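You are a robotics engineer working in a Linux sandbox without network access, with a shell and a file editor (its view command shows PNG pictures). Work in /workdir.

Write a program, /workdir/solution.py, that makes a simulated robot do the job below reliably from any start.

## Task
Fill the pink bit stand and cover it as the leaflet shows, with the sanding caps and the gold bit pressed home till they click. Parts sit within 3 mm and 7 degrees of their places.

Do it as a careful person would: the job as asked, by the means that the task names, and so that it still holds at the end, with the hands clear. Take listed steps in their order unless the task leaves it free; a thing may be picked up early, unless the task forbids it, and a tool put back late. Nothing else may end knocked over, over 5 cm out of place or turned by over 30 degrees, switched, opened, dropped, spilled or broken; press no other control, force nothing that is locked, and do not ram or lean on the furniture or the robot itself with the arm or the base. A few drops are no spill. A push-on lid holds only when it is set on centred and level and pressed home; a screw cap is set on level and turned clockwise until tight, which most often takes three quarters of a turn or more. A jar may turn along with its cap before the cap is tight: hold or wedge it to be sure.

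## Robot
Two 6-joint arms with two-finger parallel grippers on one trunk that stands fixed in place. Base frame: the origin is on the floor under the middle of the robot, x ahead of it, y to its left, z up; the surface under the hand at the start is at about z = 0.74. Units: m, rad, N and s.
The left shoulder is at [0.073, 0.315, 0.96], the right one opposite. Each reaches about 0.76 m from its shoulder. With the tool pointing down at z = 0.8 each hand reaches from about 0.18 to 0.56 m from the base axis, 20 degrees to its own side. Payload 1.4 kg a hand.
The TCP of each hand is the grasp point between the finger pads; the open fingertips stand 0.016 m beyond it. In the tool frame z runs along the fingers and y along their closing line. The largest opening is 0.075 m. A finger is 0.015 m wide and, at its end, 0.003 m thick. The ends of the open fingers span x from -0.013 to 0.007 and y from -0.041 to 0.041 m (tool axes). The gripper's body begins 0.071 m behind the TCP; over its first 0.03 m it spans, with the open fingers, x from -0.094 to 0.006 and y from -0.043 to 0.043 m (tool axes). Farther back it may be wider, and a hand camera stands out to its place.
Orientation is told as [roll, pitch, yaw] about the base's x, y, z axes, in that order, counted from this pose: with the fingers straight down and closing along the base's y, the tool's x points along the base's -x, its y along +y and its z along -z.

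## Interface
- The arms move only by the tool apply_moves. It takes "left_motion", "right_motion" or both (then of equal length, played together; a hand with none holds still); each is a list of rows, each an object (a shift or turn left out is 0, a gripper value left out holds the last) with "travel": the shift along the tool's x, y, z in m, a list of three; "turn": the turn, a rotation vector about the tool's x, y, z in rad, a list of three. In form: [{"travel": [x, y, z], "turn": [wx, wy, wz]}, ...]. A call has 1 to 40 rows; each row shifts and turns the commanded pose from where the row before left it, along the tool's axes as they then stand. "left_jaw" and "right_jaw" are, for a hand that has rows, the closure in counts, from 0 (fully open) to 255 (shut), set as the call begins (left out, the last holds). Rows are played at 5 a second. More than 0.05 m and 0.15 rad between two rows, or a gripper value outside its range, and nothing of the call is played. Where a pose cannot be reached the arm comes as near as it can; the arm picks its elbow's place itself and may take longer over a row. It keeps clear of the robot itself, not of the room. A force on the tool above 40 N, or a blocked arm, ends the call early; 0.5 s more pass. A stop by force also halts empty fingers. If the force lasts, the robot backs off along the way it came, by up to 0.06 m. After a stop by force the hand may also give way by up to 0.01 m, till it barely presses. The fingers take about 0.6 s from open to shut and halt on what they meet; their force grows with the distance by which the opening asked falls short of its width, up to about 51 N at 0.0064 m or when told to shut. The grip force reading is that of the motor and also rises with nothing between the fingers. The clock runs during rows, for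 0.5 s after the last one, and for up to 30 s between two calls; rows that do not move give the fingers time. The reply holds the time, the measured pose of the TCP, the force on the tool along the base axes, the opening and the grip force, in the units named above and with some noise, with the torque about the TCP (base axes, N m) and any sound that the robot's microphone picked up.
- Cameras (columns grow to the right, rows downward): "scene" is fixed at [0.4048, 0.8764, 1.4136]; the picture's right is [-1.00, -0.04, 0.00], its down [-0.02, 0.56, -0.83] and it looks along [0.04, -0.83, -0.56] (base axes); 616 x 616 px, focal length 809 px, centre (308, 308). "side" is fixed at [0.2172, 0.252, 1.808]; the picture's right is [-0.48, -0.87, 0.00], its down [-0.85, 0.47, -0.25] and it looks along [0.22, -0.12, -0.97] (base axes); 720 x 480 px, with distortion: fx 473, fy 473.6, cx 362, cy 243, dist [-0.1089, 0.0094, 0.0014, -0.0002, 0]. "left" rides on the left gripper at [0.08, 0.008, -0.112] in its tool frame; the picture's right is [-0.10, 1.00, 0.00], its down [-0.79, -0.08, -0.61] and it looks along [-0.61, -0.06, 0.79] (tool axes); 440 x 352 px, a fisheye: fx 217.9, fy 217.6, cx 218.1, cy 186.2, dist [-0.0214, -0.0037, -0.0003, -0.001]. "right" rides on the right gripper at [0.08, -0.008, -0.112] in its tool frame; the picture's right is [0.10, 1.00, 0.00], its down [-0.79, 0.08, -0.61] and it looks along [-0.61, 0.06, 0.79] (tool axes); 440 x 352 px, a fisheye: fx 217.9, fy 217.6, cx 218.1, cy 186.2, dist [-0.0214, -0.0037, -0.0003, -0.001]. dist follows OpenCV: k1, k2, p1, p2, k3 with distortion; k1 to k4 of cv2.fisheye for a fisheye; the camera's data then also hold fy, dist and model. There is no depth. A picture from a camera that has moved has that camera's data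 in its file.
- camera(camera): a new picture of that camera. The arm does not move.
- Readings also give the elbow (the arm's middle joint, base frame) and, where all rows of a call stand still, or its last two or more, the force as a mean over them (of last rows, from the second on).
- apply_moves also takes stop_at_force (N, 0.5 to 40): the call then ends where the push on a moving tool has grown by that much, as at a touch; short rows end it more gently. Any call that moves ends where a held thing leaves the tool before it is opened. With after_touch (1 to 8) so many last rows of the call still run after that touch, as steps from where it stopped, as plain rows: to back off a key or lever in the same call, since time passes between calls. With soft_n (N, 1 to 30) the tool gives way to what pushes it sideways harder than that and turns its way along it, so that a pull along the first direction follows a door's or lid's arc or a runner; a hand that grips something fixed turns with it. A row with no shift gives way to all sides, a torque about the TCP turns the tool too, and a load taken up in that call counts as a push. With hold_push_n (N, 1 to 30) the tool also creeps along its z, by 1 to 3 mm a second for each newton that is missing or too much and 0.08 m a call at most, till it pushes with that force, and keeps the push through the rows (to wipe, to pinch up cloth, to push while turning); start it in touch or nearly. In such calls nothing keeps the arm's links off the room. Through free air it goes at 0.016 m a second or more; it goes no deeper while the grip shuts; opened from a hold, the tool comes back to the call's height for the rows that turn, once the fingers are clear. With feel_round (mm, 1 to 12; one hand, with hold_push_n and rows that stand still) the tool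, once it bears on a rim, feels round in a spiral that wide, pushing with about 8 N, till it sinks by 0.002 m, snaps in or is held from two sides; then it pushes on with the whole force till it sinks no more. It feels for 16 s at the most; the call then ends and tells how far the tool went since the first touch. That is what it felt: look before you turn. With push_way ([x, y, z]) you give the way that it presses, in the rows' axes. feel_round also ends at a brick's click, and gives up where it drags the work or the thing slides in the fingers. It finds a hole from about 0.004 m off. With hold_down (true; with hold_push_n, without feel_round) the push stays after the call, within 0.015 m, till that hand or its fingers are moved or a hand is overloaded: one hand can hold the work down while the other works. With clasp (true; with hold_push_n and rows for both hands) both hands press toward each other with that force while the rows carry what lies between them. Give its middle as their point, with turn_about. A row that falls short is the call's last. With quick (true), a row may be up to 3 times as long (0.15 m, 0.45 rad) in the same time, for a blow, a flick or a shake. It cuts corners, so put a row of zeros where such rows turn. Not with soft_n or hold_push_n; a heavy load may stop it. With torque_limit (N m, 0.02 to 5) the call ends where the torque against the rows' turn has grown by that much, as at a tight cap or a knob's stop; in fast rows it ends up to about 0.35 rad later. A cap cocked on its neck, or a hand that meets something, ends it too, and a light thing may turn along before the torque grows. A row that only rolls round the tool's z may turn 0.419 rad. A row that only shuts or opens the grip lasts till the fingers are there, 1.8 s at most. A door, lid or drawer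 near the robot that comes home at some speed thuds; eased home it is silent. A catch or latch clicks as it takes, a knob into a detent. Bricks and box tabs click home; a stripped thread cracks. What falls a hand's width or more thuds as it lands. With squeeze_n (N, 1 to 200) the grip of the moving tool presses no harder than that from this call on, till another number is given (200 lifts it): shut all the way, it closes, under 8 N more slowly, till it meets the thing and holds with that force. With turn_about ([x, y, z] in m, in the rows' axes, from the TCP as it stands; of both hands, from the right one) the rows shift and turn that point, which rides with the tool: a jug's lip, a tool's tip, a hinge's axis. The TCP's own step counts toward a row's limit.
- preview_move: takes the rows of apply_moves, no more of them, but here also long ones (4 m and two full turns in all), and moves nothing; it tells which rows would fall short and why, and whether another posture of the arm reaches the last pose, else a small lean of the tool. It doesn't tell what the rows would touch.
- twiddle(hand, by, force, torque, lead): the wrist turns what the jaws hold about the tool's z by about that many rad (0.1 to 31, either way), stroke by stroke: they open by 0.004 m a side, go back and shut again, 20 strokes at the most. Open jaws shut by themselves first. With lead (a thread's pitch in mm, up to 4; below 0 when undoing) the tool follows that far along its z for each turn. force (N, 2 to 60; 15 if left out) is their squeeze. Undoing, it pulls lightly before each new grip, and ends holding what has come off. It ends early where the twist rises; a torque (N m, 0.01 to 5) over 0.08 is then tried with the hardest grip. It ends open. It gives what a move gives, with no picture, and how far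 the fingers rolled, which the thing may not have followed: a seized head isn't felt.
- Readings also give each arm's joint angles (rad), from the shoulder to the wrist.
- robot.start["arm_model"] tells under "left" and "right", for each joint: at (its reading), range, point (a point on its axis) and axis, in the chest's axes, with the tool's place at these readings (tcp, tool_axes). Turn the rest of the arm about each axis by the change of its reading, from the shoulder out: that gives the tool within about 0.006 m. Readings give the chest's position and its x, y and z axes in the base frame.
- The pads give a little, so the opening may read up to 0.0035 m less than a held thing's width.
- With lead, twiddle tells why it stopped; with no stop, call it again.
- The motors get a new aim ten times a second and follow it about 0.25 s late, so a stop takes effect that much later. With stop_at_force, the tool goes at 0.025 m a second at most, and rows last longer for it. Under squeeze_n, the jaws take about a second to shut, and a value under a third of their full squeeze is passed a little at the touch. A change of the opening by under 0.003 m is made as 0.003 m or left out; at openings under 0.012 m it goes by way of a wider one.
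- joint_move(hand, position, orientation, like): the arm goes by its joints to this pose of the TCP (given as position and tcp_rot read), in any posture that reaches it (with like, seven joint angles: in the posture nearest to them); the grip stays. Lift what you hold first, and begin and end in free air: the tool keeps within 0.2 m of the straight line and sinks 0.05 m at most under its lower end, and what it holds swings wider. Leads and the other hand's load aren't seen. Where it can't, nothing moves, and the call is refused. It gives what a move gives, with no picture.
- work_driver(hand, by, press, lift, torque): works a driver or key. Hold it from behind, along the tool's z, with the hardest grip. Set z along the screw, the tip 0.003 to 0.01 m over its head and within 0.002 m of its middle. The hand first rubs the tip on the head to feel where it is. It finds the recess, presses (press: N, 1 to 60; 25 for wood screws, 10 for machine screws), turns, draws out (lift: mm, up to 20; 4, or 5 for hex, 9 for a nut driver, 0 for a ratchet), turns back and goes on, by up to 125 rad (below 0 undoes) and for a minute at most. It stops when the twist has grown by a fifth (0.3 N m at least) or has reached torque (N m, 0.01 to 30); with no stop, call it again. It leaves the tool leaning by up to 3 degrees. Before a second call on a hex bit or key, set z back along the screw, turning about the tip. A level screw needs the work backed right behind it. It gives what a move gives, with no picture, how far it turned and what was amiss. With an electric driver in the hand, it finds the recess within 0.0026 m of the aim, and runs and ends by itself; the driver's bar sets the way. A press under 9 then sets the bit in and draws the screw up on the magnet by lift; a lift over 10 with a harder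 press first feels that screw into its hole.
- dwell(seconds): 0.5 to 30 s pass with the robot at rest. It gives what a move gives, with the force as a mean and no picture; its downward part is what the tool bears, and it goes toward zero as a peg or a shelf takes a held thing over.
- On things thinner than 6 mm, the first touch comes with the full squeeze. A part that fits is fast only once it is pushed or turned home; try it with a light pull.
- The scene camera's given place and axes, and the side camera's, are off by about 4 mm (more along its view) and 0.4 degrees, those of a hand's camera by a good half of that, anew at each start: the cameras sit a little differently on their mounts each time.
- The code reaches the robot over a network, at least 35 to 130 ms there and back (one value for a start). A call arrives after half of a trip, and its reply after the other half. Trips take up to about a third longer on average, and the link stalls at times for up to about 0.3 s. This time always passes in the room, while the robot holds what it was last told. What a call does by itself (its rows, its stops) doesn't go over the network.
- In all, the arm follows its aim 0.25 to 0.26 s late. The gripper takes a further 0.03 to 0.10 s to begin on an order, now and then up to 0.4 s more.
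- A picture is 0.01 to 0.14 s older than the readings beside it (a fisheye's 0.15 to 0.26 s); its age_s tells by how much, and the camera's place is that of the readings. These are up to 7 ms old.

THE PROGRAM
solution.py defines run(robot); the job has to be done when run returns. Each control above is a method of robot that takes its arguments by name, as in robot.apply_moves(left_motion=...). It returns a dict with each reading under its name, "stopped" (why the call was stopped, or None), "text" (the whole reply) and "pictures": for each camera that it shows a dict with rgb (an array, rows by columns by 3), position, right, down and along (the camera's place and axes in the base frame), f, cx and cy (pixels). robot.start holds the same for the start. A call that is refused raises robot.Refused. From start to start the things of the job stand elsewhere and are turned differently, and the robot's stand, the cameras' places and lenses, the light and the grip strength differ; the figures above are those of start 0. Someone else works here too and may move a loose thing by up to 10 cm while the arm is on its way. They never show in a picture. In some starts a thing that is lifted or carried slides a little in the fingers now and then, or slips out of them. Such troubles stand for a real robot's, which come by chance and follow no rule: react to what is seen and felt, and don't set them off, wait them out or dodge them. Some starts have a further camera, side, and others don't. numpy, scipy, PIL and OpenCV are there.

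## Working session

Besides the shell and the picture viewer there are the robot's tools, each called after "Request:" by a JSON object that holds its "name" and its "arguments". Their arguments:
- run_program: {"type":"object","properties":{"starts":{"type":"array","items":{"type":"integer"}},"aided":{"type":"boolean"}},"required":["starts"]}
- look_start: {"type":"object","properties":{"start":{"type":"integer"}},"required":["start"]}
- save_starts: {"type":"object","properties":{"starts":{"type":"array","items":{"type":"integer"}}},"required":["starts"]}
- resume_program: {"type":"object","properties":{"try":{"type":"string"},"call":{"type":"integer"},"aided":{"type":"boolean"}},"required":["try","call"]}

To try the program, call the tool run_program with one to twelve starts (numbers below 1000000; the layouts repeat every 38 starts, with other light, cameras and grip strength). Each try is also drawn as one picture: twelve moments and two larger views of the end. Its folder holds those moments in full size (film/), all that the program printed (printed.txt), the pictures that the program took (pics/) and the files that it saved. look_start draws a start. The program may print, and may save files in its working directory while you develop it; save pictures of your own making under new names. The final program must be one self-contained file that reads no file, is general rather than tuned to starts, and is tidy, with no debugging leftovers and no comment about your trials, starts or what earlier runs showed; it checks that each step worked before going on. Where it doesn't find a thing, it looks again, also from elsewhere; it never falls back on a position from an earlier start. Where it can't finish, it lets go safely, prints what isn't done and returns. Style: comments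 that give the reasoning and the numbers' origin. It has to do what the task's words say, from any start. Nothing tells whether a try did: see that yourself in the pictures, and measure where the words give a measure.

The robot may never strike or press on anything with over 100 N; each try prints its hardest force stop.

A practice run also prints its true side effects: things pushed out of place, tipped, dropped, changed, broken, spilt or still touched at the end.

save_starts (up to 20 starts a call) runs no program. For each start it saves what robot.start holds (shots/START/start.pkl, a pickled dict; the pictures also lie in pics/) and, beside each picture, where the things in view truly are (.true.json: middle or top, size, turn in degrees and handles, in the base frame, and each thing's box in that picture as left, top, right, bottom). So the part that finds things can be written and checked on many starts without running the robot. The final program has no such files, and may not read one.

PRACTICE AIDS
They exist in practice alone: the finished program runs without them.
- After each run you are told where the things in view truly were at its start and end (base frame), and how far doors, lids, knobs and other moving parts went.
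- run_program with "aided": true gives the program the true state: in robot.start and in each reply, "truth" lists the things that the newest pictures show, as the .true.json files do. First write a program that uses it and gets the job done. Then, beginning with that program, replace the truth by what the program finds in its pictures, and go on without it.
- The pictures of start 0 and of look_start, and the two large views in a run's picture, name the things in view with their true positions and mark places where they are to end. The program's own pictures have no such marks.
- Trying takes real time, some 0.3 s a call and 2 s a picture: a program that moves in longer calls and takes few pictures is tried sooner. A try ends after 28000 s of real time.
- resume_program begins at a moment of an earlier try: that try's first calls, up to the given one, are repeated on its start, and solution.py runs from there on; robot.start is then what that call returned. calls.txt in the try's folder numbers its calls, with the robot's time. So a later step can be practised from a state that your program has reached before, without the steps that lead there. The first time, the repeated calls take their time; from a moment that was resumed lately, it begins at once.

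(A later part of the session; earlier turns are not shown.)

```bash
cd /workdir; cat src/e_room.py src/f_rig.py
```

```text
from d_track import *


# ---------------------------------------------------------------- keeping clear

def tool_axes(azimuth, tilt, roll=0.0):
    """Tool orientations: pointing down, then swung by tilt toward the azimuth with the camera's side
    low (a negative tilt leans back, with the fingers' flare low), then rolled out of that plane."""
    azimuth, tilt, roll = np.broadcast_arrays(azimuth, tilt, roll)
    return spin(2, azimuth) @ spin(0, roll) @ spin(1, -tilt) @ frame(DOWN_POSE)


def placed(turns, points, origin=(0, 0, 0)):
    """Poses with these orientations whose point origin (tool frame) lies at the points."""
    M = np.array(turns)
    M[..., :3, 3] = points - M[..., :3, :3] @ np.asarray(origin, float)
    return M


def carry_all(poses, points):
    return points @ np.swapaxes(poses[..., :3, :3], -1, -2) + poses[..., None, :3, 3]


def bearing(hand, point):
    """Azimuth of a point from a hand's shoulder."""
    d = point - SHOULDER[hand]
    return np.arctan2(d[1], d[0])


def box_balls(box, step=6 * MM):
    """Points along a box's upper edges, which a flat side of the hand may meet between its own points."""
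    (x0, y0, _), (x1, y1, z) = box.low, box.high
    p = [(x, y, z) for x in np.arange(x0, x1, step) for y in (y0, y1)]
    p += [(x, y, z) for y in np.arange(y0, y1, step) for x in (x0, x1)]
    return np.c_[carry(box.M, p), np.zeros(len(p))]


class Room:
    """Obstacles above the table: boxes, and balls as rows of x, y, z and radius."""

    def __init__(self, boxes=(), balls=()):
        self.boxes = list(boxes)
        self.balls = np.concatenate([np.zeros((0, 4)), *balls])

    def distance(self, points):
        d = np.full(points.shape[:-1], 1.0)
        for box in self.boxes:
            d = np.minimum(d, box.distance(points))
        if len(self.balls):
            d = np.minimum(d, (norm(points[..., None, :] - self.balls[:, :3]) - self.balls[:, 3]).min(-1))
        return d

    def clearance(self, poses, opening, enough=0.03):
        """Least distance of a hand in each pose from the obstacles, counted up to enough."""
        least = np.full(len(poses), enough)
        points = carry_all(poses, hand_points(opening))
        for box in self.boxes:
            near = points[..., 2] < box.corners()[:, 2].max() + enough
            d = np.full(near.shape, enough)
            d[near] = box.distance(points[near])
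            least = np.minimum(least, d.min(1))
        if len(self.balls):
            p = (self.balls[:, :3] - poses[:, None, :3, 3]) @ poses[:, :3, :3]
            radius = np.broadcast_to(self.balls[:, 3], p.shape[:2])
            near = HAND_BOUNDS.distance(p) < enough + radius
            d = np.full(near.shape, enough)
            d[near] = hand_distance(p[near], opening) - radius[near]
            least = np.minimum(least, d.min(1))
        return least


def height_of_hand(poses, opening):
    """Height of a hand's lowest point over the table."""
    return (poses[:, 2, :3] @ hand_points(opening).T).min(1) + poses[:, 2, 3] - TABLE


def arm_balls(arm, q):
    """Balls that enclose an arm from its elbow to the fingertips, for many postures."""
    frames = arm.chain(q, arm.true_links)
    elbow, wrist, yaw = (frames[i][..., :3, 3] for i in (2, 3, 4))
    links = np.stack([elbow + t * (wrist - elbow) for t in (0, 0.25, 0.5, 0.75, 1)] + [yaw], -2)
    centres = np.concatenate([links, carry_all(frames[-1], HAND_BALLS[:, :3])], -2)
    radii = np.r_[[0.055] * 6, HAND_BALLS[:, 3]]
    return np.concatenate([centres, np.broadcast_to(radii[:, None], centres.shape[:-1] + (1,))], -1)


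def ball_gap(a, b):
    return (norm(a[..., :, None, :3] - b[..., None, :, :3]) - a[..., :, None, 3] - b[..., None, :, 3]).min((-1, -2))
from e_room import *


# ---------------------------------------------------------------- moving and looking

class Setback(Exception):
    """A step did not work; the job takes stock and tries again."""


NO_LOAD = np.zeros((0, 4))
# Out at the side, where a hand is in nobody's way.
PARKED = {hand: placed(tool_axes(side * 10 * DEG, 20 * DEG), np.array([0.25, side * 0.44, 0.96]))
          for hand, side in (("left", 1), ("right", -1))}
TRAVEL_ROOM = 0.02                 # the tool cuts corners by about this much at full speed


def hand_clouds(pose, opening):
    """A hand as convex pieces: each finger in two (its flare is hollow), then the boxes."""
    points = hand_points(opening)
    fingers, boxes = points[:-27 * len(HAND_BOXES)], points[-27 * len(HAND_BOXES):]
    pieces = [fingers[(side * fingers[:, 1] > 0) & part]
              for side in (-1, 1) for part in (fingers[:, 2] > -0.034, fingers[:, 2] < -0.03)]
    return [carry(pose, p) for p in pieces + np.split(boxes, len(HAND_BOXES))]


def ball_cloud(balls):
    corners = unit(np.array(np.meshgrid(*[(-1, 0, 1)] * 3)).reshape(3, -1).T)
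    return (balls[:, None, :3] + balls[:, None, 3:] * corners).reshape(-1, 3)


class Rig:
    """Both arms. Poses are true ones, in the world's frame; only the rows go by the motors' readings."""

    def __init__(self, robot):
        self.robot, self.reply = robot, robot.start
        self.tracker = Tracker()
        self.arms = self.tracker.arms
        self.aim = {hand: reading_pose(self.reply, hand) for hand in HANDS}     # what is commanded
        self.q = {hand: self.arms[hand].read_angles(self.aim[hand]) for hand in HANDS}
        self.gain = {hand: np.ones(3) for hand in HANDS}
        for hand in HANDS:
            self.arms[hand].mount = inverse(self.aim[hand]) @ View(hand, robot.start["pictures"][hand]).told
        self.tracker.apply(0)

    def pose(self, hand):
        return self.arms[hand].pose(self.q[hand])

    def opening(self, hand):
        return max(round(self.reply[hand + "_opening"], 4), 1e-4)

    def play(self, hand, postures, hold=1, jaw=None, **options):
        """Command the postures, one to a row, and stay at the last one for some more rows."""
        poses = list(self.arms[hand].read_pose(np.array(postures))) if len(postures) else []
        poses += (poses or [self.aim[hand]])[-1:] * hold
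        if jaw is not None:
            options[hand + "_jaw"] = int(round(255 * (1 - min(jaw / WIDE_OPEN, 1))))
        for first in range(0, len(poses), 40):
            chain = [self.aim[hand]] + poses[first:first + 40]
            steps = [twist(inverse(a) @ b) for a, b in zip(chain, chain[1:])]
            rows = [{"travel": s[:3].tolist(), "turn": s[3:].tolist()} for s in steps]
            try:
                self.reply = self.robot.apply_moves(**{hand + "_motion": rows}, **options)
            except self.robot.Refused as refusal:
                raise Setback(f"a move was refused: {refusal}")
            self.aim[hand] = chain[-1]
            for h in HANDS:
                q = self.arms[h].read_angles(reading_pose(self.reply, h))
                self.tracker.joints_turned(h, q - self.q[h])
                self.q[h] = q
            trouble = self.reply["stopped"] or ("out of reach" in self.reply["text"] and "out of reach")
            if trouble:                      # the robot then goes on from where it is
                self.aim[hand] = reading_pose(self.reply, hand)
                raise Setback(f"the {hand} arm stopped: {trouble}")

    def heard(self, sound):
        return any(line.startswith("heard") and sound in line for line in self.reply["text"].splitlines())

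    def jaws(self, hand, opening, **options):
        self.play(hand, [], hold=3, jaw=opening, **options)

    def follow(self, hand, path, pace=0.04, **options):
        """Play a finely drawn path, slowly at both ends. What the command is ahead of the arm (its
        sag and friction) is kept, so that the tool does not jump at the start."""
        arm = self.arms[hand]
        path = path + arm.read_angles(self.aim[hand]) - self.q[hand]
        poses = arm.read_pose(path)
        # A row may hold 0.05 m and 0.15 rad, so a radian counts as a third of a metre.
        way = np.cumsum([0] + [max(d, a / 3) for d, a in map(gap, poses, poses[1:])])
        marks = [0]
        while marks[-1] < way[-1] or len(marks) < 2:
            marks.append(marks[-1] + min(pace, 0.01 + 0.8 * marks[-1], 0.005 + 0.6 * (way[-1] - marks[-1])))
        self.play(hand, np.stack([np.interp(marks[1:], way, joint) for joint in path.T], 1), **options)

    def straight(self, hand, start, goal):
        """Postures along the straight line between two poses."""
        d, a = gap(start, goal)
        steps = np.linspace(0, 1, int(max(d / 0.01, a / 0.05)) + 2)
        return self.arms[hand].angles(np.array([blend(start, goal, t) for t in steps]))

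    def line(self, hand, goal, pace=0.02, **options):
        """Go straight to a place. The tool keeps its own orientation, which the soft wrist gives it."""
        path = self.straight(hand, self.pose(hand), frame(self.pose(hand)[:3, :3], goal))
        if leeway(path).min() < 0:
            raise Setback("a straight move is out of reach")
        self.follow(hand, path, pace, **options)

    def settle(self, hand, goal, origin=np.zeros(3), within=0.7 * MM, tries=4):
        """Correct until a point of the tool is at the goal; returns what is still missing. Friction
        leaves some 0.6 mm at random after each move, so a full correction would only chase that."""
        for left in range(tries, -1, -1):
            miss = goal - carry(self.pose(hand), origin)
            if norm(miss) < within or not left:
                return miss
            step = 0.8 * miss * min(1, 0.012 / norm(miss))
            self.play(hand, [self.arms[hand].read_angles(shifted(self.aim[hand], step))], hold=0)

    def room_for(self, hand, postures, room, opening, load=NO_LOAD):
        """Least distance of the hand and its load (balls in the tool's frame) from anything."""
        poses = self.arms[hand].pose(postures)
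        other = arm_balls(self.arms[OTHER[hand]], self.q[OTHER[hand]])
        least = [room.clearance(poses, opening), height_of_hand(poses, opening),
                 ball_gap(arm_balls(self.arms[hand], postures), other)]
        if len(load):
            centres = carry_all(poses, load[:, :3])
            least.append((np.minimum(room.distance(centres), centres[..., 2] - TABLE) - load[:, 3]).min(1))
        return np.min(least, 0)

    def travel(self, hand, goal, room, load=NO_LOAD, jaw=None):
        """Go to a pose by the joints: directly if that is clear, else over the top or by the side."""
        arm, start = self.arms[hand], self.pose(hand)
        opening = round(max(self.opening(hand), jaw or 0), 3)
        routes = []
        for via in ([], [arm.angles(PARKED[hand])]):
            for lift in (0, 0.03, 0.06, 0.1, 0.15):
                up, down = (self.straight(hand, M, shifted(M, UP * max(min(lift, 0.98 - M[2, 3]), 0)))
                            for M in (start, goal))
                up, down = (leg[:max(np.cumprod(leeway(leg) > 0.02).sum(), 1)] for leg in (up, down))
                corners = [up[-1], *via, down[-1]]
                legs = [np.linspace(a, b, int(np.abs(b - a).max() / 0.04) + 2) for a, b in zip(corners, corners[1:])]
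                path = np.concatenate([up, *legs, down[::-1]])
                clear = self.room_for(hand, path, room, opening, load)
                way = np.r_[0, np.cumsum(norm(np.diff(arm.pose(path)[:, :3, 3], axis=0)))]
                wanted = np.minimum(np.minimum(clear[0] + way / 4, clear[-1] + (way[-1] - way) / 4), TRAVEL_ROOM)
                routes.append(((clear - wanted).min() - 0.02 * len(via), path))
                if (clear - wanted).min() > -2 * MM:
                    return self.follow(hand, path, jaw=jaw, hold=2)
        short, path = max(routes, key=lambda route: route[0])
        if short < -0.8 * TRAVEL_ROOM:
            raise Setback("no clear way for the " + hand + " hand")
        self.follow(hand, path, pace=0.02, jaw=jaw, hold=2)

    def viewpoints(self, hand, target, room, distances):
        """Clear poses from which a hand's camera sees a point above its fingers: (poses, sight lines)."""
        arm = self.arms[hand]
        azimuth, tilt, distance = (a.ravel() for a in np.meshgrid(
            bearing(hand, target) + np.arange(-120, 121, 15) * DEG, np.arange(-35, 61, 12) * DEG, distances))
        # The nearer the point, the higher in the picture it has to be for the fingers to pass over it.
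        rise = np.interp(distance, (0.13, 0.2), (36 * DEG, 22 * DEG))
        sight = np.stack([0 * rise, -np.sin(rise), np.cos(rise)], 1) * distance[:, None] @ arm.true_mount[:3, :3].T
        turns = tool_axes(azimuth, tilt)
        sight = np.einsum("nij,nj->ni", turns[:, :3, :3], sight)
        poses = placed(turns, target - sight, arm.true_mount[:3, 3])
        q = arm.angles(poses)
        good = (leeway(q) > 0.12) & (poses[:, 0, 3] > 0.2)
        good[good] = self.room_for(hand, q[good], room, round(self.opening(hand), 3)) > 0.022
        return poses[good], sight[good]

    def look(self, hand, covers=()):
        """Take a picture and learn from it. covers are clouds of things that hide the landmarks."""
        view = View(hand, self.robot.camera(camera=hand)["pictures"][hand])
        tracker, q, other = self.tracker, self.q[hand], OTHER[hand]
        view.pose = tracker.camera(hand, q)
        if self.opening(hand) > WIDE_OPEN - MM:
            tracker.see_fingers(view, hand, q)
            view.pose = tracker.camera(hand, q)
        view = view.without(hand_clouds(self.pose(hand), self.opening(hand))[:6], 1)
        links = arm_balls(self.arms[other], self.q[other])[:6]
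        rough = view.without(hand_clouds(self.pose(other), self.opening(other)) + [ball_cloud(links)], 4)
        self.gain[hand] = rough.balance(self.gain[hand])
        view.rgb = rough.rgb
        rough = rough.without(covers, 2)
        view.marks = [name for name in LANDMARKS if tracker.follow(rough, hand, q, name)]
        view.pose = tracker.camera(hand, q)
        return view.without(hand_clouds(self.pose(other), self.opening(other)) + [ball_cloud(links)], 2)
```

```bash
cd /workdir; cat src/g_parts.py src/h_plan.py
```

```text
from f_rig import *


# ---------------------------------------------------------------- colours
# Medians from balanced pictures. The first six are what the parts are seen against.

PALETTE = {"wood": (161, 131, 99), "shaded wood": (84, 65, 46), "tray": (72, 77, 80), "shaded tray": (38, 40, 40),
           "stand": (118, 85, 90), "shaded stand": (112, 68, 76), "orange": (171, 82, 29), "blue": (34, 61, 121), "green": (44, 103, 53),
           "yellow": (165, 136, 40), "pink": (158, 89, 109), "white": (171, 160, 154), "purple": (63, 40, 78),
           "red": (124, 38, 36), "gold": (89, 63, 24), "mandrel": (34, 31, 33), "cap": (97, 62, 47)}
COLOURS = list(PALETTE)
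BACKGROUNDS = 6


def hue_and_light(rgb):
    """Two log ratios, which shading leaves alone, and the log brightness. The 8 tames dark noise."""
    r, g, b = np.moveaxis(np.log(np.asarray(rgb, np.float32) + 8), -1, 0)
    return r - g + 1j * (b - g), np.log(np.mean(rgb, -1, dtype=np.float32) + 8)


def colour_chances(rgb, behind):
    """For each pixel the chance of each colour of the palette; the rest is for none of them. The
    tray's and the stand's colours count only where behind says that these may show."""
    hue, light = (a[..., None] for a in hue_and_light(rgb))
    centre, level = hue_and_light(list(PALETTE.values()))
    off = (hue - centre) * np.conj(centre) / np.abs(centre)
    # Noise is some 2 grey levels; gloss and blur mostly make a colour paler, not different.
    sideways = 0.025 + 2 * np.exp(-light) + 0.05 * np.abs(centre)
    paler = sideways + 0.12 * np.abs(centre)
    misfit = (off.real / paler) ** 2 + (off.imag / sideways) ** 2 + ((light - level) / 0.42) ** 2
    likely = (1 + misfit / 8) ** -6 / (sideways * paler)
    for colour, where in behind.items():
        likely[..., COLOURS.index(colour):COLOURS.index(colour) + 2] *= where[..., None]
    return likely / (likely.sum(-1, keepdims=True) + 0.5)


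# ---------------------------------------------------------------- the small parts

SHANK, SHANK_RADIUS = 25 * MM, 1.2 * MM
OUTLINE_POINTS, OUTLINE_STEPS = 24, 46


def outlines(profile):
    """A head's silhouette at each angle between its axis and the sight line, as complex numbers (real
    part toward the top): evenly spaced points and their outward normals."""
    table = []
    for slant in np.linspace(0, np.pi / 2, OUTLINE_STEPS):
        ring = circle(32)[:, :2] * (np.cos(slant), 1)
        points = np.concatenate([ring * r + (z * np.sin(slant), 0) for z, r in profile])
        hull = cv2.convexHull(points.astype(np.float32))[:, 0] @ np.array([1, 1j])
        hull = np.r_[hull, hull[:1]]
        way = np.r_[0, np.cumsum(np.abs(np.diff(hull)))]
        at = np.arange(OUTLINE_POINTS) * way[-1] / OUTLINE_POINTS
        before, here, after = (np.interp((at + d) % way[-1], way, hull) for d in (-0.7 * MM, 0, 0.7 * MM))
        table.append((here, -1j * (after - before) / np.abs(after - before)))
    return np.array(table, np.complex64)


class Part:
    """A bit or a cap. Its place is that of its head's middle, and its axis runs from foot to top."""

    def __init__(self, name, profile):
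        self.name, self.colour = name, name.split()[-1]
        self.is_cap = self.colour == "cap"
        self.profile = np.array(profile) * MM          # rows of height over the foot, and radius
        self.length, self.radius = self.profile.max(0)
        self.middle = (self.profile[0, 0] + self.length) / 2
        self.outlines = outlines(self.profile - (self.middle, 0))
        # Balls along the axis that fill it: offsets from the middle, and radii.
        z = np.linspace(self.profile[0, 0] + 0.6 * self.radius, self.length - 0.7 * self.radius, 4)
        shank = [] if self.is_cap else [(s, SHANK_RADIUS) for s in np.arange(SHANK_RADIUS, SHANK, 4 * MM)]
        self.beads = np.r_[np.c_[z, np.interp(z, *self.profile.T)], np.reshape(shank, (-1, 2))] - (self.middle, 0)
        # Its radius at every millimetre of its height, for the pads. A mandrel has a steel collar.
        self.heights = np.arange(0.5 * MM, self.length, MM)
        self.radii = np.interp(self.heights, *self.profile.T, left=SHANK_RADIUS)
        if self.colour == "mandrel":
            self.radii[(self.heights > SHANK) & (self.heights < self.profile[0, 0])] = self.radius + 1.2 * MM
        self.centre = self.axis = None

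    def point(self, height):
        return self.centre + (height - self.middle) * self.axis

    def frame(self):
        """A frame at its foot, with z along it."""
        return frame(turn_onto(UP, self.axis) if self.axis[2] > -0.999 else DOWN_POSE, self.point(0))

    def put(self, M):
        self.centre, self.axis = carry(M, UP * self.middle), M[:3, 2]

    def balls(self, M=None):
        M = self.frame() if M is None else M
        return np.c_[carry(M, (self.beads[:, :1] + self.middle) * UP), self.beads[:, 1]]


def make_parts():
    """Profiles in mm, measured from close pictures. The order is the leaflet's."""
    drum = [(25, 6), (42, 6)]
    bullet = [(25, 6), (34, 6), (40, 4.7), (44, 2.9), (47, 0.8)]
    dome = [(25, 6), (37, 6), (40.3, 4.6), (42, 2)]
    profiles = {"orange": drum, "blue": bullet, "green": dome, "yellow": drum, "pink": bullet, "white": dome,
                "small mandrel": [(27.5, 3.3), (36, 3.3), (39, 1.8)],
                "medium mandrel": [(27.5, 4.7), (39.5, 4.7), (43, 2.6)],
                "large mandrel": [(27.5, 6.2), (44, 6.2), (48, 3.5)],
                "small cap": [(0, 5), (12, 5), (15, 2.8)],
                "medium cap": [(0, 6.5), (15, 6.5), (19, 3.5)],
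                "large cap": [(0, 8), (19, 8), (24, 4.3)],
                "purple": [(29, 6), (43, 6)],
                "red": [(24.5, 6.5), (34.5, 6.5), (38.7, 5.2), (41, 2.5)],
                "gold": [(25, 3.3), (38, 3.3), (40, 2)]}
    return {name: Part(name, profile) for name, profile in profiles.items()}


def backdrop(boxes, eye, points):
    """For an image of points: how far along the sight lines the nearest box is met (1 = at the
    point), and where the tray and the stand may show."""
    depth = np.full(points.shape[:2], 9, np.float32)
    behind = {colour: np.zeros(depth.shape, np.uint8) for colour in ("tray", "stand")}
    for box in boxes:
        entry = box.entry(eye, points)
        np.minimum(depth, entry, depth, casting="unsafe")
        if box.colour:
            behind[box.colour] |= cv2.dilate(np.uint8(entry < np.inf), np.ones((7, 7), np.uint8))
    return depth, behind


def colour_peaks(views, boxes, colours, low, high, count):
    """For each colour, the places between two corners at which the views agree on a small patch of it."""
    step = 2.5 * MM
    cells = np.stack(np.meshgrid(*(np.arange(a, b, step) for a, b in zip(low, high)), indexing="ij"), -1)
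    cells = cells.astype(np.float32)
    votes = np.zeros((len(colours),) + cells.shape[:3], np.float32)
    weight = np.zeros(cells.shape[:3], np.float32)
    for view in views:
        if "colours" not in view.shared:
            pixels = view.eye + view.rays(np.stack(np.indices(view.free.shape)[::-1], -1))
            depth, behind = backdrop(boxes, view.eye, pixels)
            chances = colour_chances(cv2.GaussianBlur(view.rgb, (0, 0), 0.7), behind)
            view.shared["colours"] = np.dstack([np.where(chances.max(-1) > 0.4, chances.argmax(-1), -1), depth])
        uv, distance = view.project(cells), norm(cells - view.eye.astype(np.float32))
        seen, depth = np.moveaxis(view.read(uv, view.shared["colours"], cv2.INTER_NEAREST), -1, 0)
        w = (distance < depth) * view.shows(uv) * np.minimum(0.2 / distance, 1.2) ** 2
        weight += w
        for k, colour in enumerate(colours):
            votes[k] += w * (seen == COLOURS.index(colour))
    peaks = {}
    for colour, v in zip(colours, votes):
        share = v / (weight + 0.5)
        # A head stands out from what is round it; a wall of the same colour does not.
        score = ndimage.gaussian_filter(share, 0.9) - ndimage.gaussian_filter(share, (4, 4, 0))
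        top = np.argwhere((score == ndimage.maximum_filter(score, 7)) & (score > 0.1))
        top = top[np.argsort(-score[tuple(top.T)])][:count]
        peaks[colour] = [(score[tuple(i)], cells[tuple(i)].astype(float)) for i in top]
    return peaks


class Patches:
    """What some views show round one point, each redrawn as by a plain camera that looks straight at
    it. Places in a patch are complex numbers."""
    HALF, PITCH = 64, 0.7 * MM

    def __init__(self, views, point, colour, boxes, most=6):
        steps = np.arange(-self.HALF, self.HALF + 1) * self.PITCH
        near = slice(self.HALF - 14, self.HALF + 15)
        found = []
        for view in views:
            if not view.shows(view.project(point + 8 * MM * np.r_[np.eye(3), -np.eye(3)])).any():
                continue
            sight, distance = unit(point - view.eye), norm(point - view.eye)
            axes = np.array([*across(sight), sight])
            plane = point + steps[None, :, None] * axes[0] + steps[:, None, None] * axes[1]
            uv = view.project(plane)
            close = [box for box in boxes if box.distance(point) < 0.08]
            depth, behind = backdrop(close, view.eye, plane)
            depth *= distance * view.shows(uv)
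            worth = np.mean(depth[near, near] > distance - 3 * MM) * min(0.17 / distance, 1.2) ** 2
            found.append((worth, view, axes, distance, uv, depth, behind))
        found = [f for f in sorted(found, key=lambda f: -f[0])[:most] if f[0] > 0.02]
        self.views = [f[1] for f in found]
        self.axes = np.reshape([f[2] for f in found], (-1, 3, 3))
        self.eyes = np.reshape([view.eye for view in self.views], (-1, 3))
        distance = np.array([f[3] for f in found])
        self.focal, self.weight = distance / self.PITCH, np.minimum(0.17 / distance, 1.2) ** 2
        self.origin = self.HALF + 1j * (self.HALF + len(steps) * np.arange(len(found)))
        if found:
            rgb = np.concatenate([f[1].read(f[4], how=cv2.INTER_CUBIC) for f in found]).clip(0)
            depth = np.concatenate([f[5] for f in found]).astype(np.float32)
            behind = {name: np.concatenate([f[6][name] for f in found]) for name in behind}
            chances = colour_chances(cv2.GaussianBlur(rgb, (0, 0), 0.6), behind)
            # Another part's colour may lie in front of this one, so it tells less against it.
            own = chances[..., COLOURS.index(colour)]
            evidence = 1.3 * own - 0.3 - 0.7 * chances[..., :BACKGROUNDS].sum(-1)
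            self.head = np.dstack([cv2.GaussianBlur(evidence.astype(np.float32), (0, 0), 0.8), depth])
            self.shank = np.dstack([np.log(rgb + 20), depth])

    def project(self, points):
        """Places and depths of points (..., 3) in all patches (..., patches)."""
        c = np.einsum("vij,...j->...vi", self.axes, points) - np.einsum("vij,vj->vi", self.axes, self.eyes)
        return self.origin + self.focal * (c[..., 0] + 1j * c[..., 1]) / c[..., 2], c[..., 2]

    def read(self, image, places):
        uv = np.ascontiguousarray(places, np.complex64).view(np.float32).reshape(len(places), -1, 2)
        return cv2.remap(image, uv, None, cv2.INTER_LINEAR).reshape(places.shape + (-1,))

    def judge(self, part, centres, axes):
        """For each pose: the head's contrast summed over the views, the shank's (for a cap: its
        mouth's), and how much of the head's outline is in sight."""
        at, depth = self.project(centres)
        run = self.project(centres + MM * axes)[0] - at + 1e-9
        scale = self.focal / depth
        sine, along = np.minimum(np.abs(run) / (MM * scale), 1), scale * run / np.abs(run)
        table = part.outlines[np.round(np.arcsin(sine) / (np.pi / 2) * (OUTLINE_STEPS - 1)).astype(int)]
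        rim, normal = (table[:, :, k] * along[..., None].astype(np.complex64) for k in (0, 1))
        offsets = np.array([-2.2, -0.8, 0.8, 2.2], np.float32) * np.float32(MM)
        got = self.read(self.head, (at[..., None] + rim)[..., None] + normal[..., None] * offsets)
        shows = got[..., 1:3, 1] > depth[..., None, None] - 0.6 * part.radius
        shows = shows[..., 0] & shows[..., 1]
        contrast = (got[..., 0] @ np.array([0.2, 0.3, -0.3, -0.2], np.float32) - 0.3) * shows
        head, visible = contrast.mean(2) @ self.weight, shows.mean(2) @ self.weight

        if part.is_cap:              # the open end is dark where it shows, and the closed one is not
            ends = np.array([0, part.middle, part.length]) - part.middle
            place, deep = self.project(centres[:, None] + ends[:, None] * axes[:, None])
            got = self.read(self.shank, place)
            facing = (deep[:, 2] - deep[:, 0]) / part.length
            light, shows = got[..., :3].mean(-1), got[..., 3] > deep - 0.6 * part.radius
            darker = np.where(facing > 0, light[:, 2] - light[:, 0], light[:, 0] - light[:, 2])
            sense = np.clip(darker / 0.5 - 0.4, -0.4, 1) * np.sign(facing) * (np.abs(facing) > 0.35)
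            return head, 0.3 * (sense * shows[:, 0] * shows[:, 2]) @ self.weight, visible

        # A shank mirrors the room and has no colour of its own: it is a line unlike both its sides.
        # It ends at the foot, which tells it from the long lines that edges and shadows make.
        heights = np.r_[-8, -4, 2:23:4] * MM - part.middle
        place, deep = self.project(centres[:, None] + heights[:, None] * axes[:, None])
        got = self.read(self.shank, place[..., None] + 1j * along[:, None, :, None] * np.array([-2.4, 0, 2.4]) * MM)
        sides = [np.abs(got[..., 1, :3] - got[..., k, :3]) @ np.ones(3, np.float32) / 3 for k in (0, 2)]
        shows = (got[..., 1, 3] > deep - MM) & (got[..., 0, 3] > 0) & (got[..., 2, 3] > 0)
        shows &= np.abs(heights)[:, None] * sine[:, None] > -table[:, None, :, 0].real.min(-1) + 1.5 * MM
        line = (np.tanh(np.minimum(*sides) / 0.25) - 0.2) * np.r_[-1.5, -1.5, [1.3] * 6][:, None]
        return head, ((line * shows).mean(1) * sine) @ self.weight, visible


def unrest(part, centres, axes, boxes):
    """What speaks against poses of a part at rest: it is sunk into the table or a box, or it floats
    (which it may, on another part). An upright bit's shank may be in a hole."""
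    beads = centres[:, None] + part.beads[:, :1] * axes[:, None]
    clear = np.min([beads[..., 2] - TABLE] + [box.distance(beads) for box in boxes], 0) - part.beads[:, 1]
    shank = part.beads[:, 1] == SHANK_RADIUS
    in_hole = shank & (axes[:, 2:] > 0.9) & np.any(shank & (clear < -2 * MM), 1, keepdims=True)
    gap = np.where(in_hole, beads[..., 2] - SHANK_RADIUS - (TABLE + TRAY_TOP - HOLE_DEPTH), clear).min(1)
    return np.maximum(-gap - 0.5 * MM, 0) / (4 * MM) + np.clip((gap - MM) / (12 * MM), 0, 0.5)


class Fit:
    """The best pose of a part in some patches, found by breeding: the best poses of each round have
    children that differ from them by less and less. doubt(centres, axes) is what speaks against them."""
    RANDOM = np.random.default_rng(0)

    def __init__(self, part, patches, centre, axis, shift, turn, doubt):
        self.centre, self.axis, self.score, self.quality, self.line, self.visible = centre, axis, -1, 0, 0, 0
        if not patches.views:
            return
        random, wide = self.RANDOM, turn > 0.5
        centres, axes = np.array([centre]), np.array([axis])
        rounds = 11 if wide else 8
        for k, (ds, dt) in enumerate(zip(np.geomspace(shift, 0.12 * MM, rounds), np.geomspace(turn, 0.012, rounds))):
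            n = 900 if k == 0 else 360
            parent = np.arange(n) % len(centres)
            size = random.uniform(0.3, 1.3, (n, 1))
            new = unit(axes[parent] + size * dt * random.normal(size=(n, 3)))
            if wide and k < 7:                           # a head alone hardly tells its ends apart
                new[random.random(n) < 0.3] *= -1
            centres = np.r_[centres, centres[parent] + size * ds * random.normal(size=(n, 3))]
            axes = np.r_[axes, new]
            head, line, visible = patches.judge(part, centres, axes)
            score = head + 0.6 * line - doubt(centres, axes)
            best = np.argsort(-score)[:max(40 - 4 * k, 6)]
            centres, axes = centres[best], axes[best]
        i = best[0]
        self.centre, self.axis, self.score, self.visible = centres[0], axes[0], score[i], visible[i]
        self.quality, self.line = head[i] / (visible[i] + 0.1) + 0.3, line[i]
from g_parts import *


# ---------------------------------------------------------------- planning a grasp
# Each way to do a step gets a risk, a rough chance of trouble, and the least risky is taken.

SPINS = np.arange(0, 360, 10) * DEG
LET_GO = 6 * MM                    # the jaws open by this much to release a part


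class Hold:
    """A way to have a part between the pads. slant is the angle from the fingers' direction to the
    part's foot, toward the camera; the point at that height of its axis lies at depth along the tool."""

    def __init__(self, part, slant, height, depth):
        self.slant, self.height = slant, height
        self.origin = np.array([0.001, 0, depth])
        turn = rot(EY * (slant + np.pi))
        self.M = frame(turn, self.origin - height * turn[:, 2])            # the part in the tool's frame
        x, _, z = carry(self.M, part.heights[:, None] * UP).T
        inside = np.min([FINGER_EDGE - x, TIP - z, 0.7 * (x - np.interp(z, FINGER_Z, FINGER_FLARE))], 0)
        # The pads may meet what lies up to 1.5 mm outside them, and can count on what is as far inside.
        self.width = 2 * part.radii[inside > -1.5 * MM].max()
        borne = inside[(inside > 1.5 * MM) & (part.radii > self.width / 2 - 0.4 * MM)]
        self.by_shank = self.width < 3 * MM
        self.risk = 0.2 * np.exp(-len(borne) / 3) + 0.3 * np.exp(-borne.max(initial=0) / (1.5 * MM)) + 0.03 * self.by_shank
        balls = part.balls(self.M)
        if not len(borne) or np.min(hand_distance(balls[:, :3], self.width + MM) - balls[:, 3]) < 0:
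            self.risk = np.inf


@functools.lru_cache(maxsize=None)
def holds_of(part):
    head = np.arange(part.profile[0, 0] + 4 * MM, part.length - 1.9 * MM, 3 * MM)
    shank = [] if part.is_cap else [0.007, 0.013, 0.018]
    slants = np.r_[-135:-50:10, -45:50:15, 55:136:10] * DEG
    holds = [Hold(part, slant, height, depth) for slant in slants for height in [*head, *shank]
             for depth in (0.008, 0.0115, 0.0138)]
    return [hold for hold in holds if hold.risk < 0.3]


def nearness(clearance):
    """Risk of passing a thing this closely, when place and motion are each good to a millimetre."""
    return np.where(clearance > 0, 0.25 * np.exp(-np.maximum(clearance, 0) / (1.4 * MM)), 0.25 - clearance / (12 * MM))


def pose_risks(arm, poses, opening, fixed, loose):
    """Risk of having a hand in each pose, among things that give way and things that do not."""
    risk = np.full(len(poses), np.inf)
    at = np.flatnonzero(poses[:, 2, 2] < -0.4)
    at = at[height_of_hand(poses[at], opening) > 0.5 * MM]
    free = leeway(arm.angles(poses[at]))
    at, free = at[free > 0.06], free[free > 0.06]
    hard = fixed.clearance(poses[at], opening, 0.008)
    at, free, hard = (a[hard > -0.5 * MM] for a in (at, free, hard))
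    risk[at] = (nearness(hard) + 0.3 * nearness(height_of_hand(poses[at], opening))
                + nearness(loose.clearance(poses[at], opening, 0.008)) + 0.03 * np.exp(-free / 0.15))
    return risk


def hold_risks(arm, M, holds, extra, fixed, loose, spins=SPINS):
    """Tool poses and their risks for each hold and each spin about a part at M, with the jaws open by extra."""
    poses = M @ spin(2, spins) @ np.array([inverse(hold.M) for hold in holds])[:, None]
    risks = np.full(poses.shape[:2], np.inf)
    openings = np.round([hold.width + extra for hold in holds], 3)
    for opening in np.unique(openings):
        these = openings == opening
        risks[these] = pose_risks(arm, poses[these].reshape(-1, 4, 4), opening, fixed, loose).reshape(-1, len(spins))
    return poses, risks


def approach_risk(arm, pose, opening, fixed, loose):
    """The worst on the way straight down to a pose."""
    above = np.array([shifted(pose, UP * h * MM) for h in (0, 4, 8, 13, 19, 26, 35)])
    return pose_risks(arm, above, round(opening, 3), fixed, loose).max()


class Grasp:
    def __init__(self, risk, hand=None, hold=None, pose=None, opening=None, direct=False):
        self.risk, self.hand, self.hold, self.pose, self.opening, self.direct = risk, hand, hold, pose, opening, direct


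def best_grasp(arms, M, holds, onward, fixed, loose):
    """The least risky way to take a part at M; onward gives, by hand, what each hold risks later on."""
    options = []
    for hand, later in onward.items():
        later = later + [hold.risk for hold in holds]
        usable = np.flatnonzero(later < np.inf)
        for extra in (5 * MM, 9 * MM, 14 * MM) if len(usable) else ():
            poses, risks = hold_risks(arms[hand], M, [holds[i] for i in usable], extra, fixed, loose)
            total = risks + later[usable, None]
            for i, j in zip(*np.unravel_index(np.argsort(total, None)[:25], total.shape)):
                options.append((total[i, j], later[usable[i]], hand, holds[usable[i]], poses[i, j], extra))
    best = Grasp(np.inf)
    for total, later, hand, hold, pose, extra in sorted(options, key=lambda option: option[0]):
        if total >= best.risk:
            break
        risk = later + approach_risk(arms[hand], pose, hold.width + extra, fixed, loose)
        if risk < best.risk:
            best = Grasp(risk, hand, hold, pose, hold.width + extra)
    return best
```

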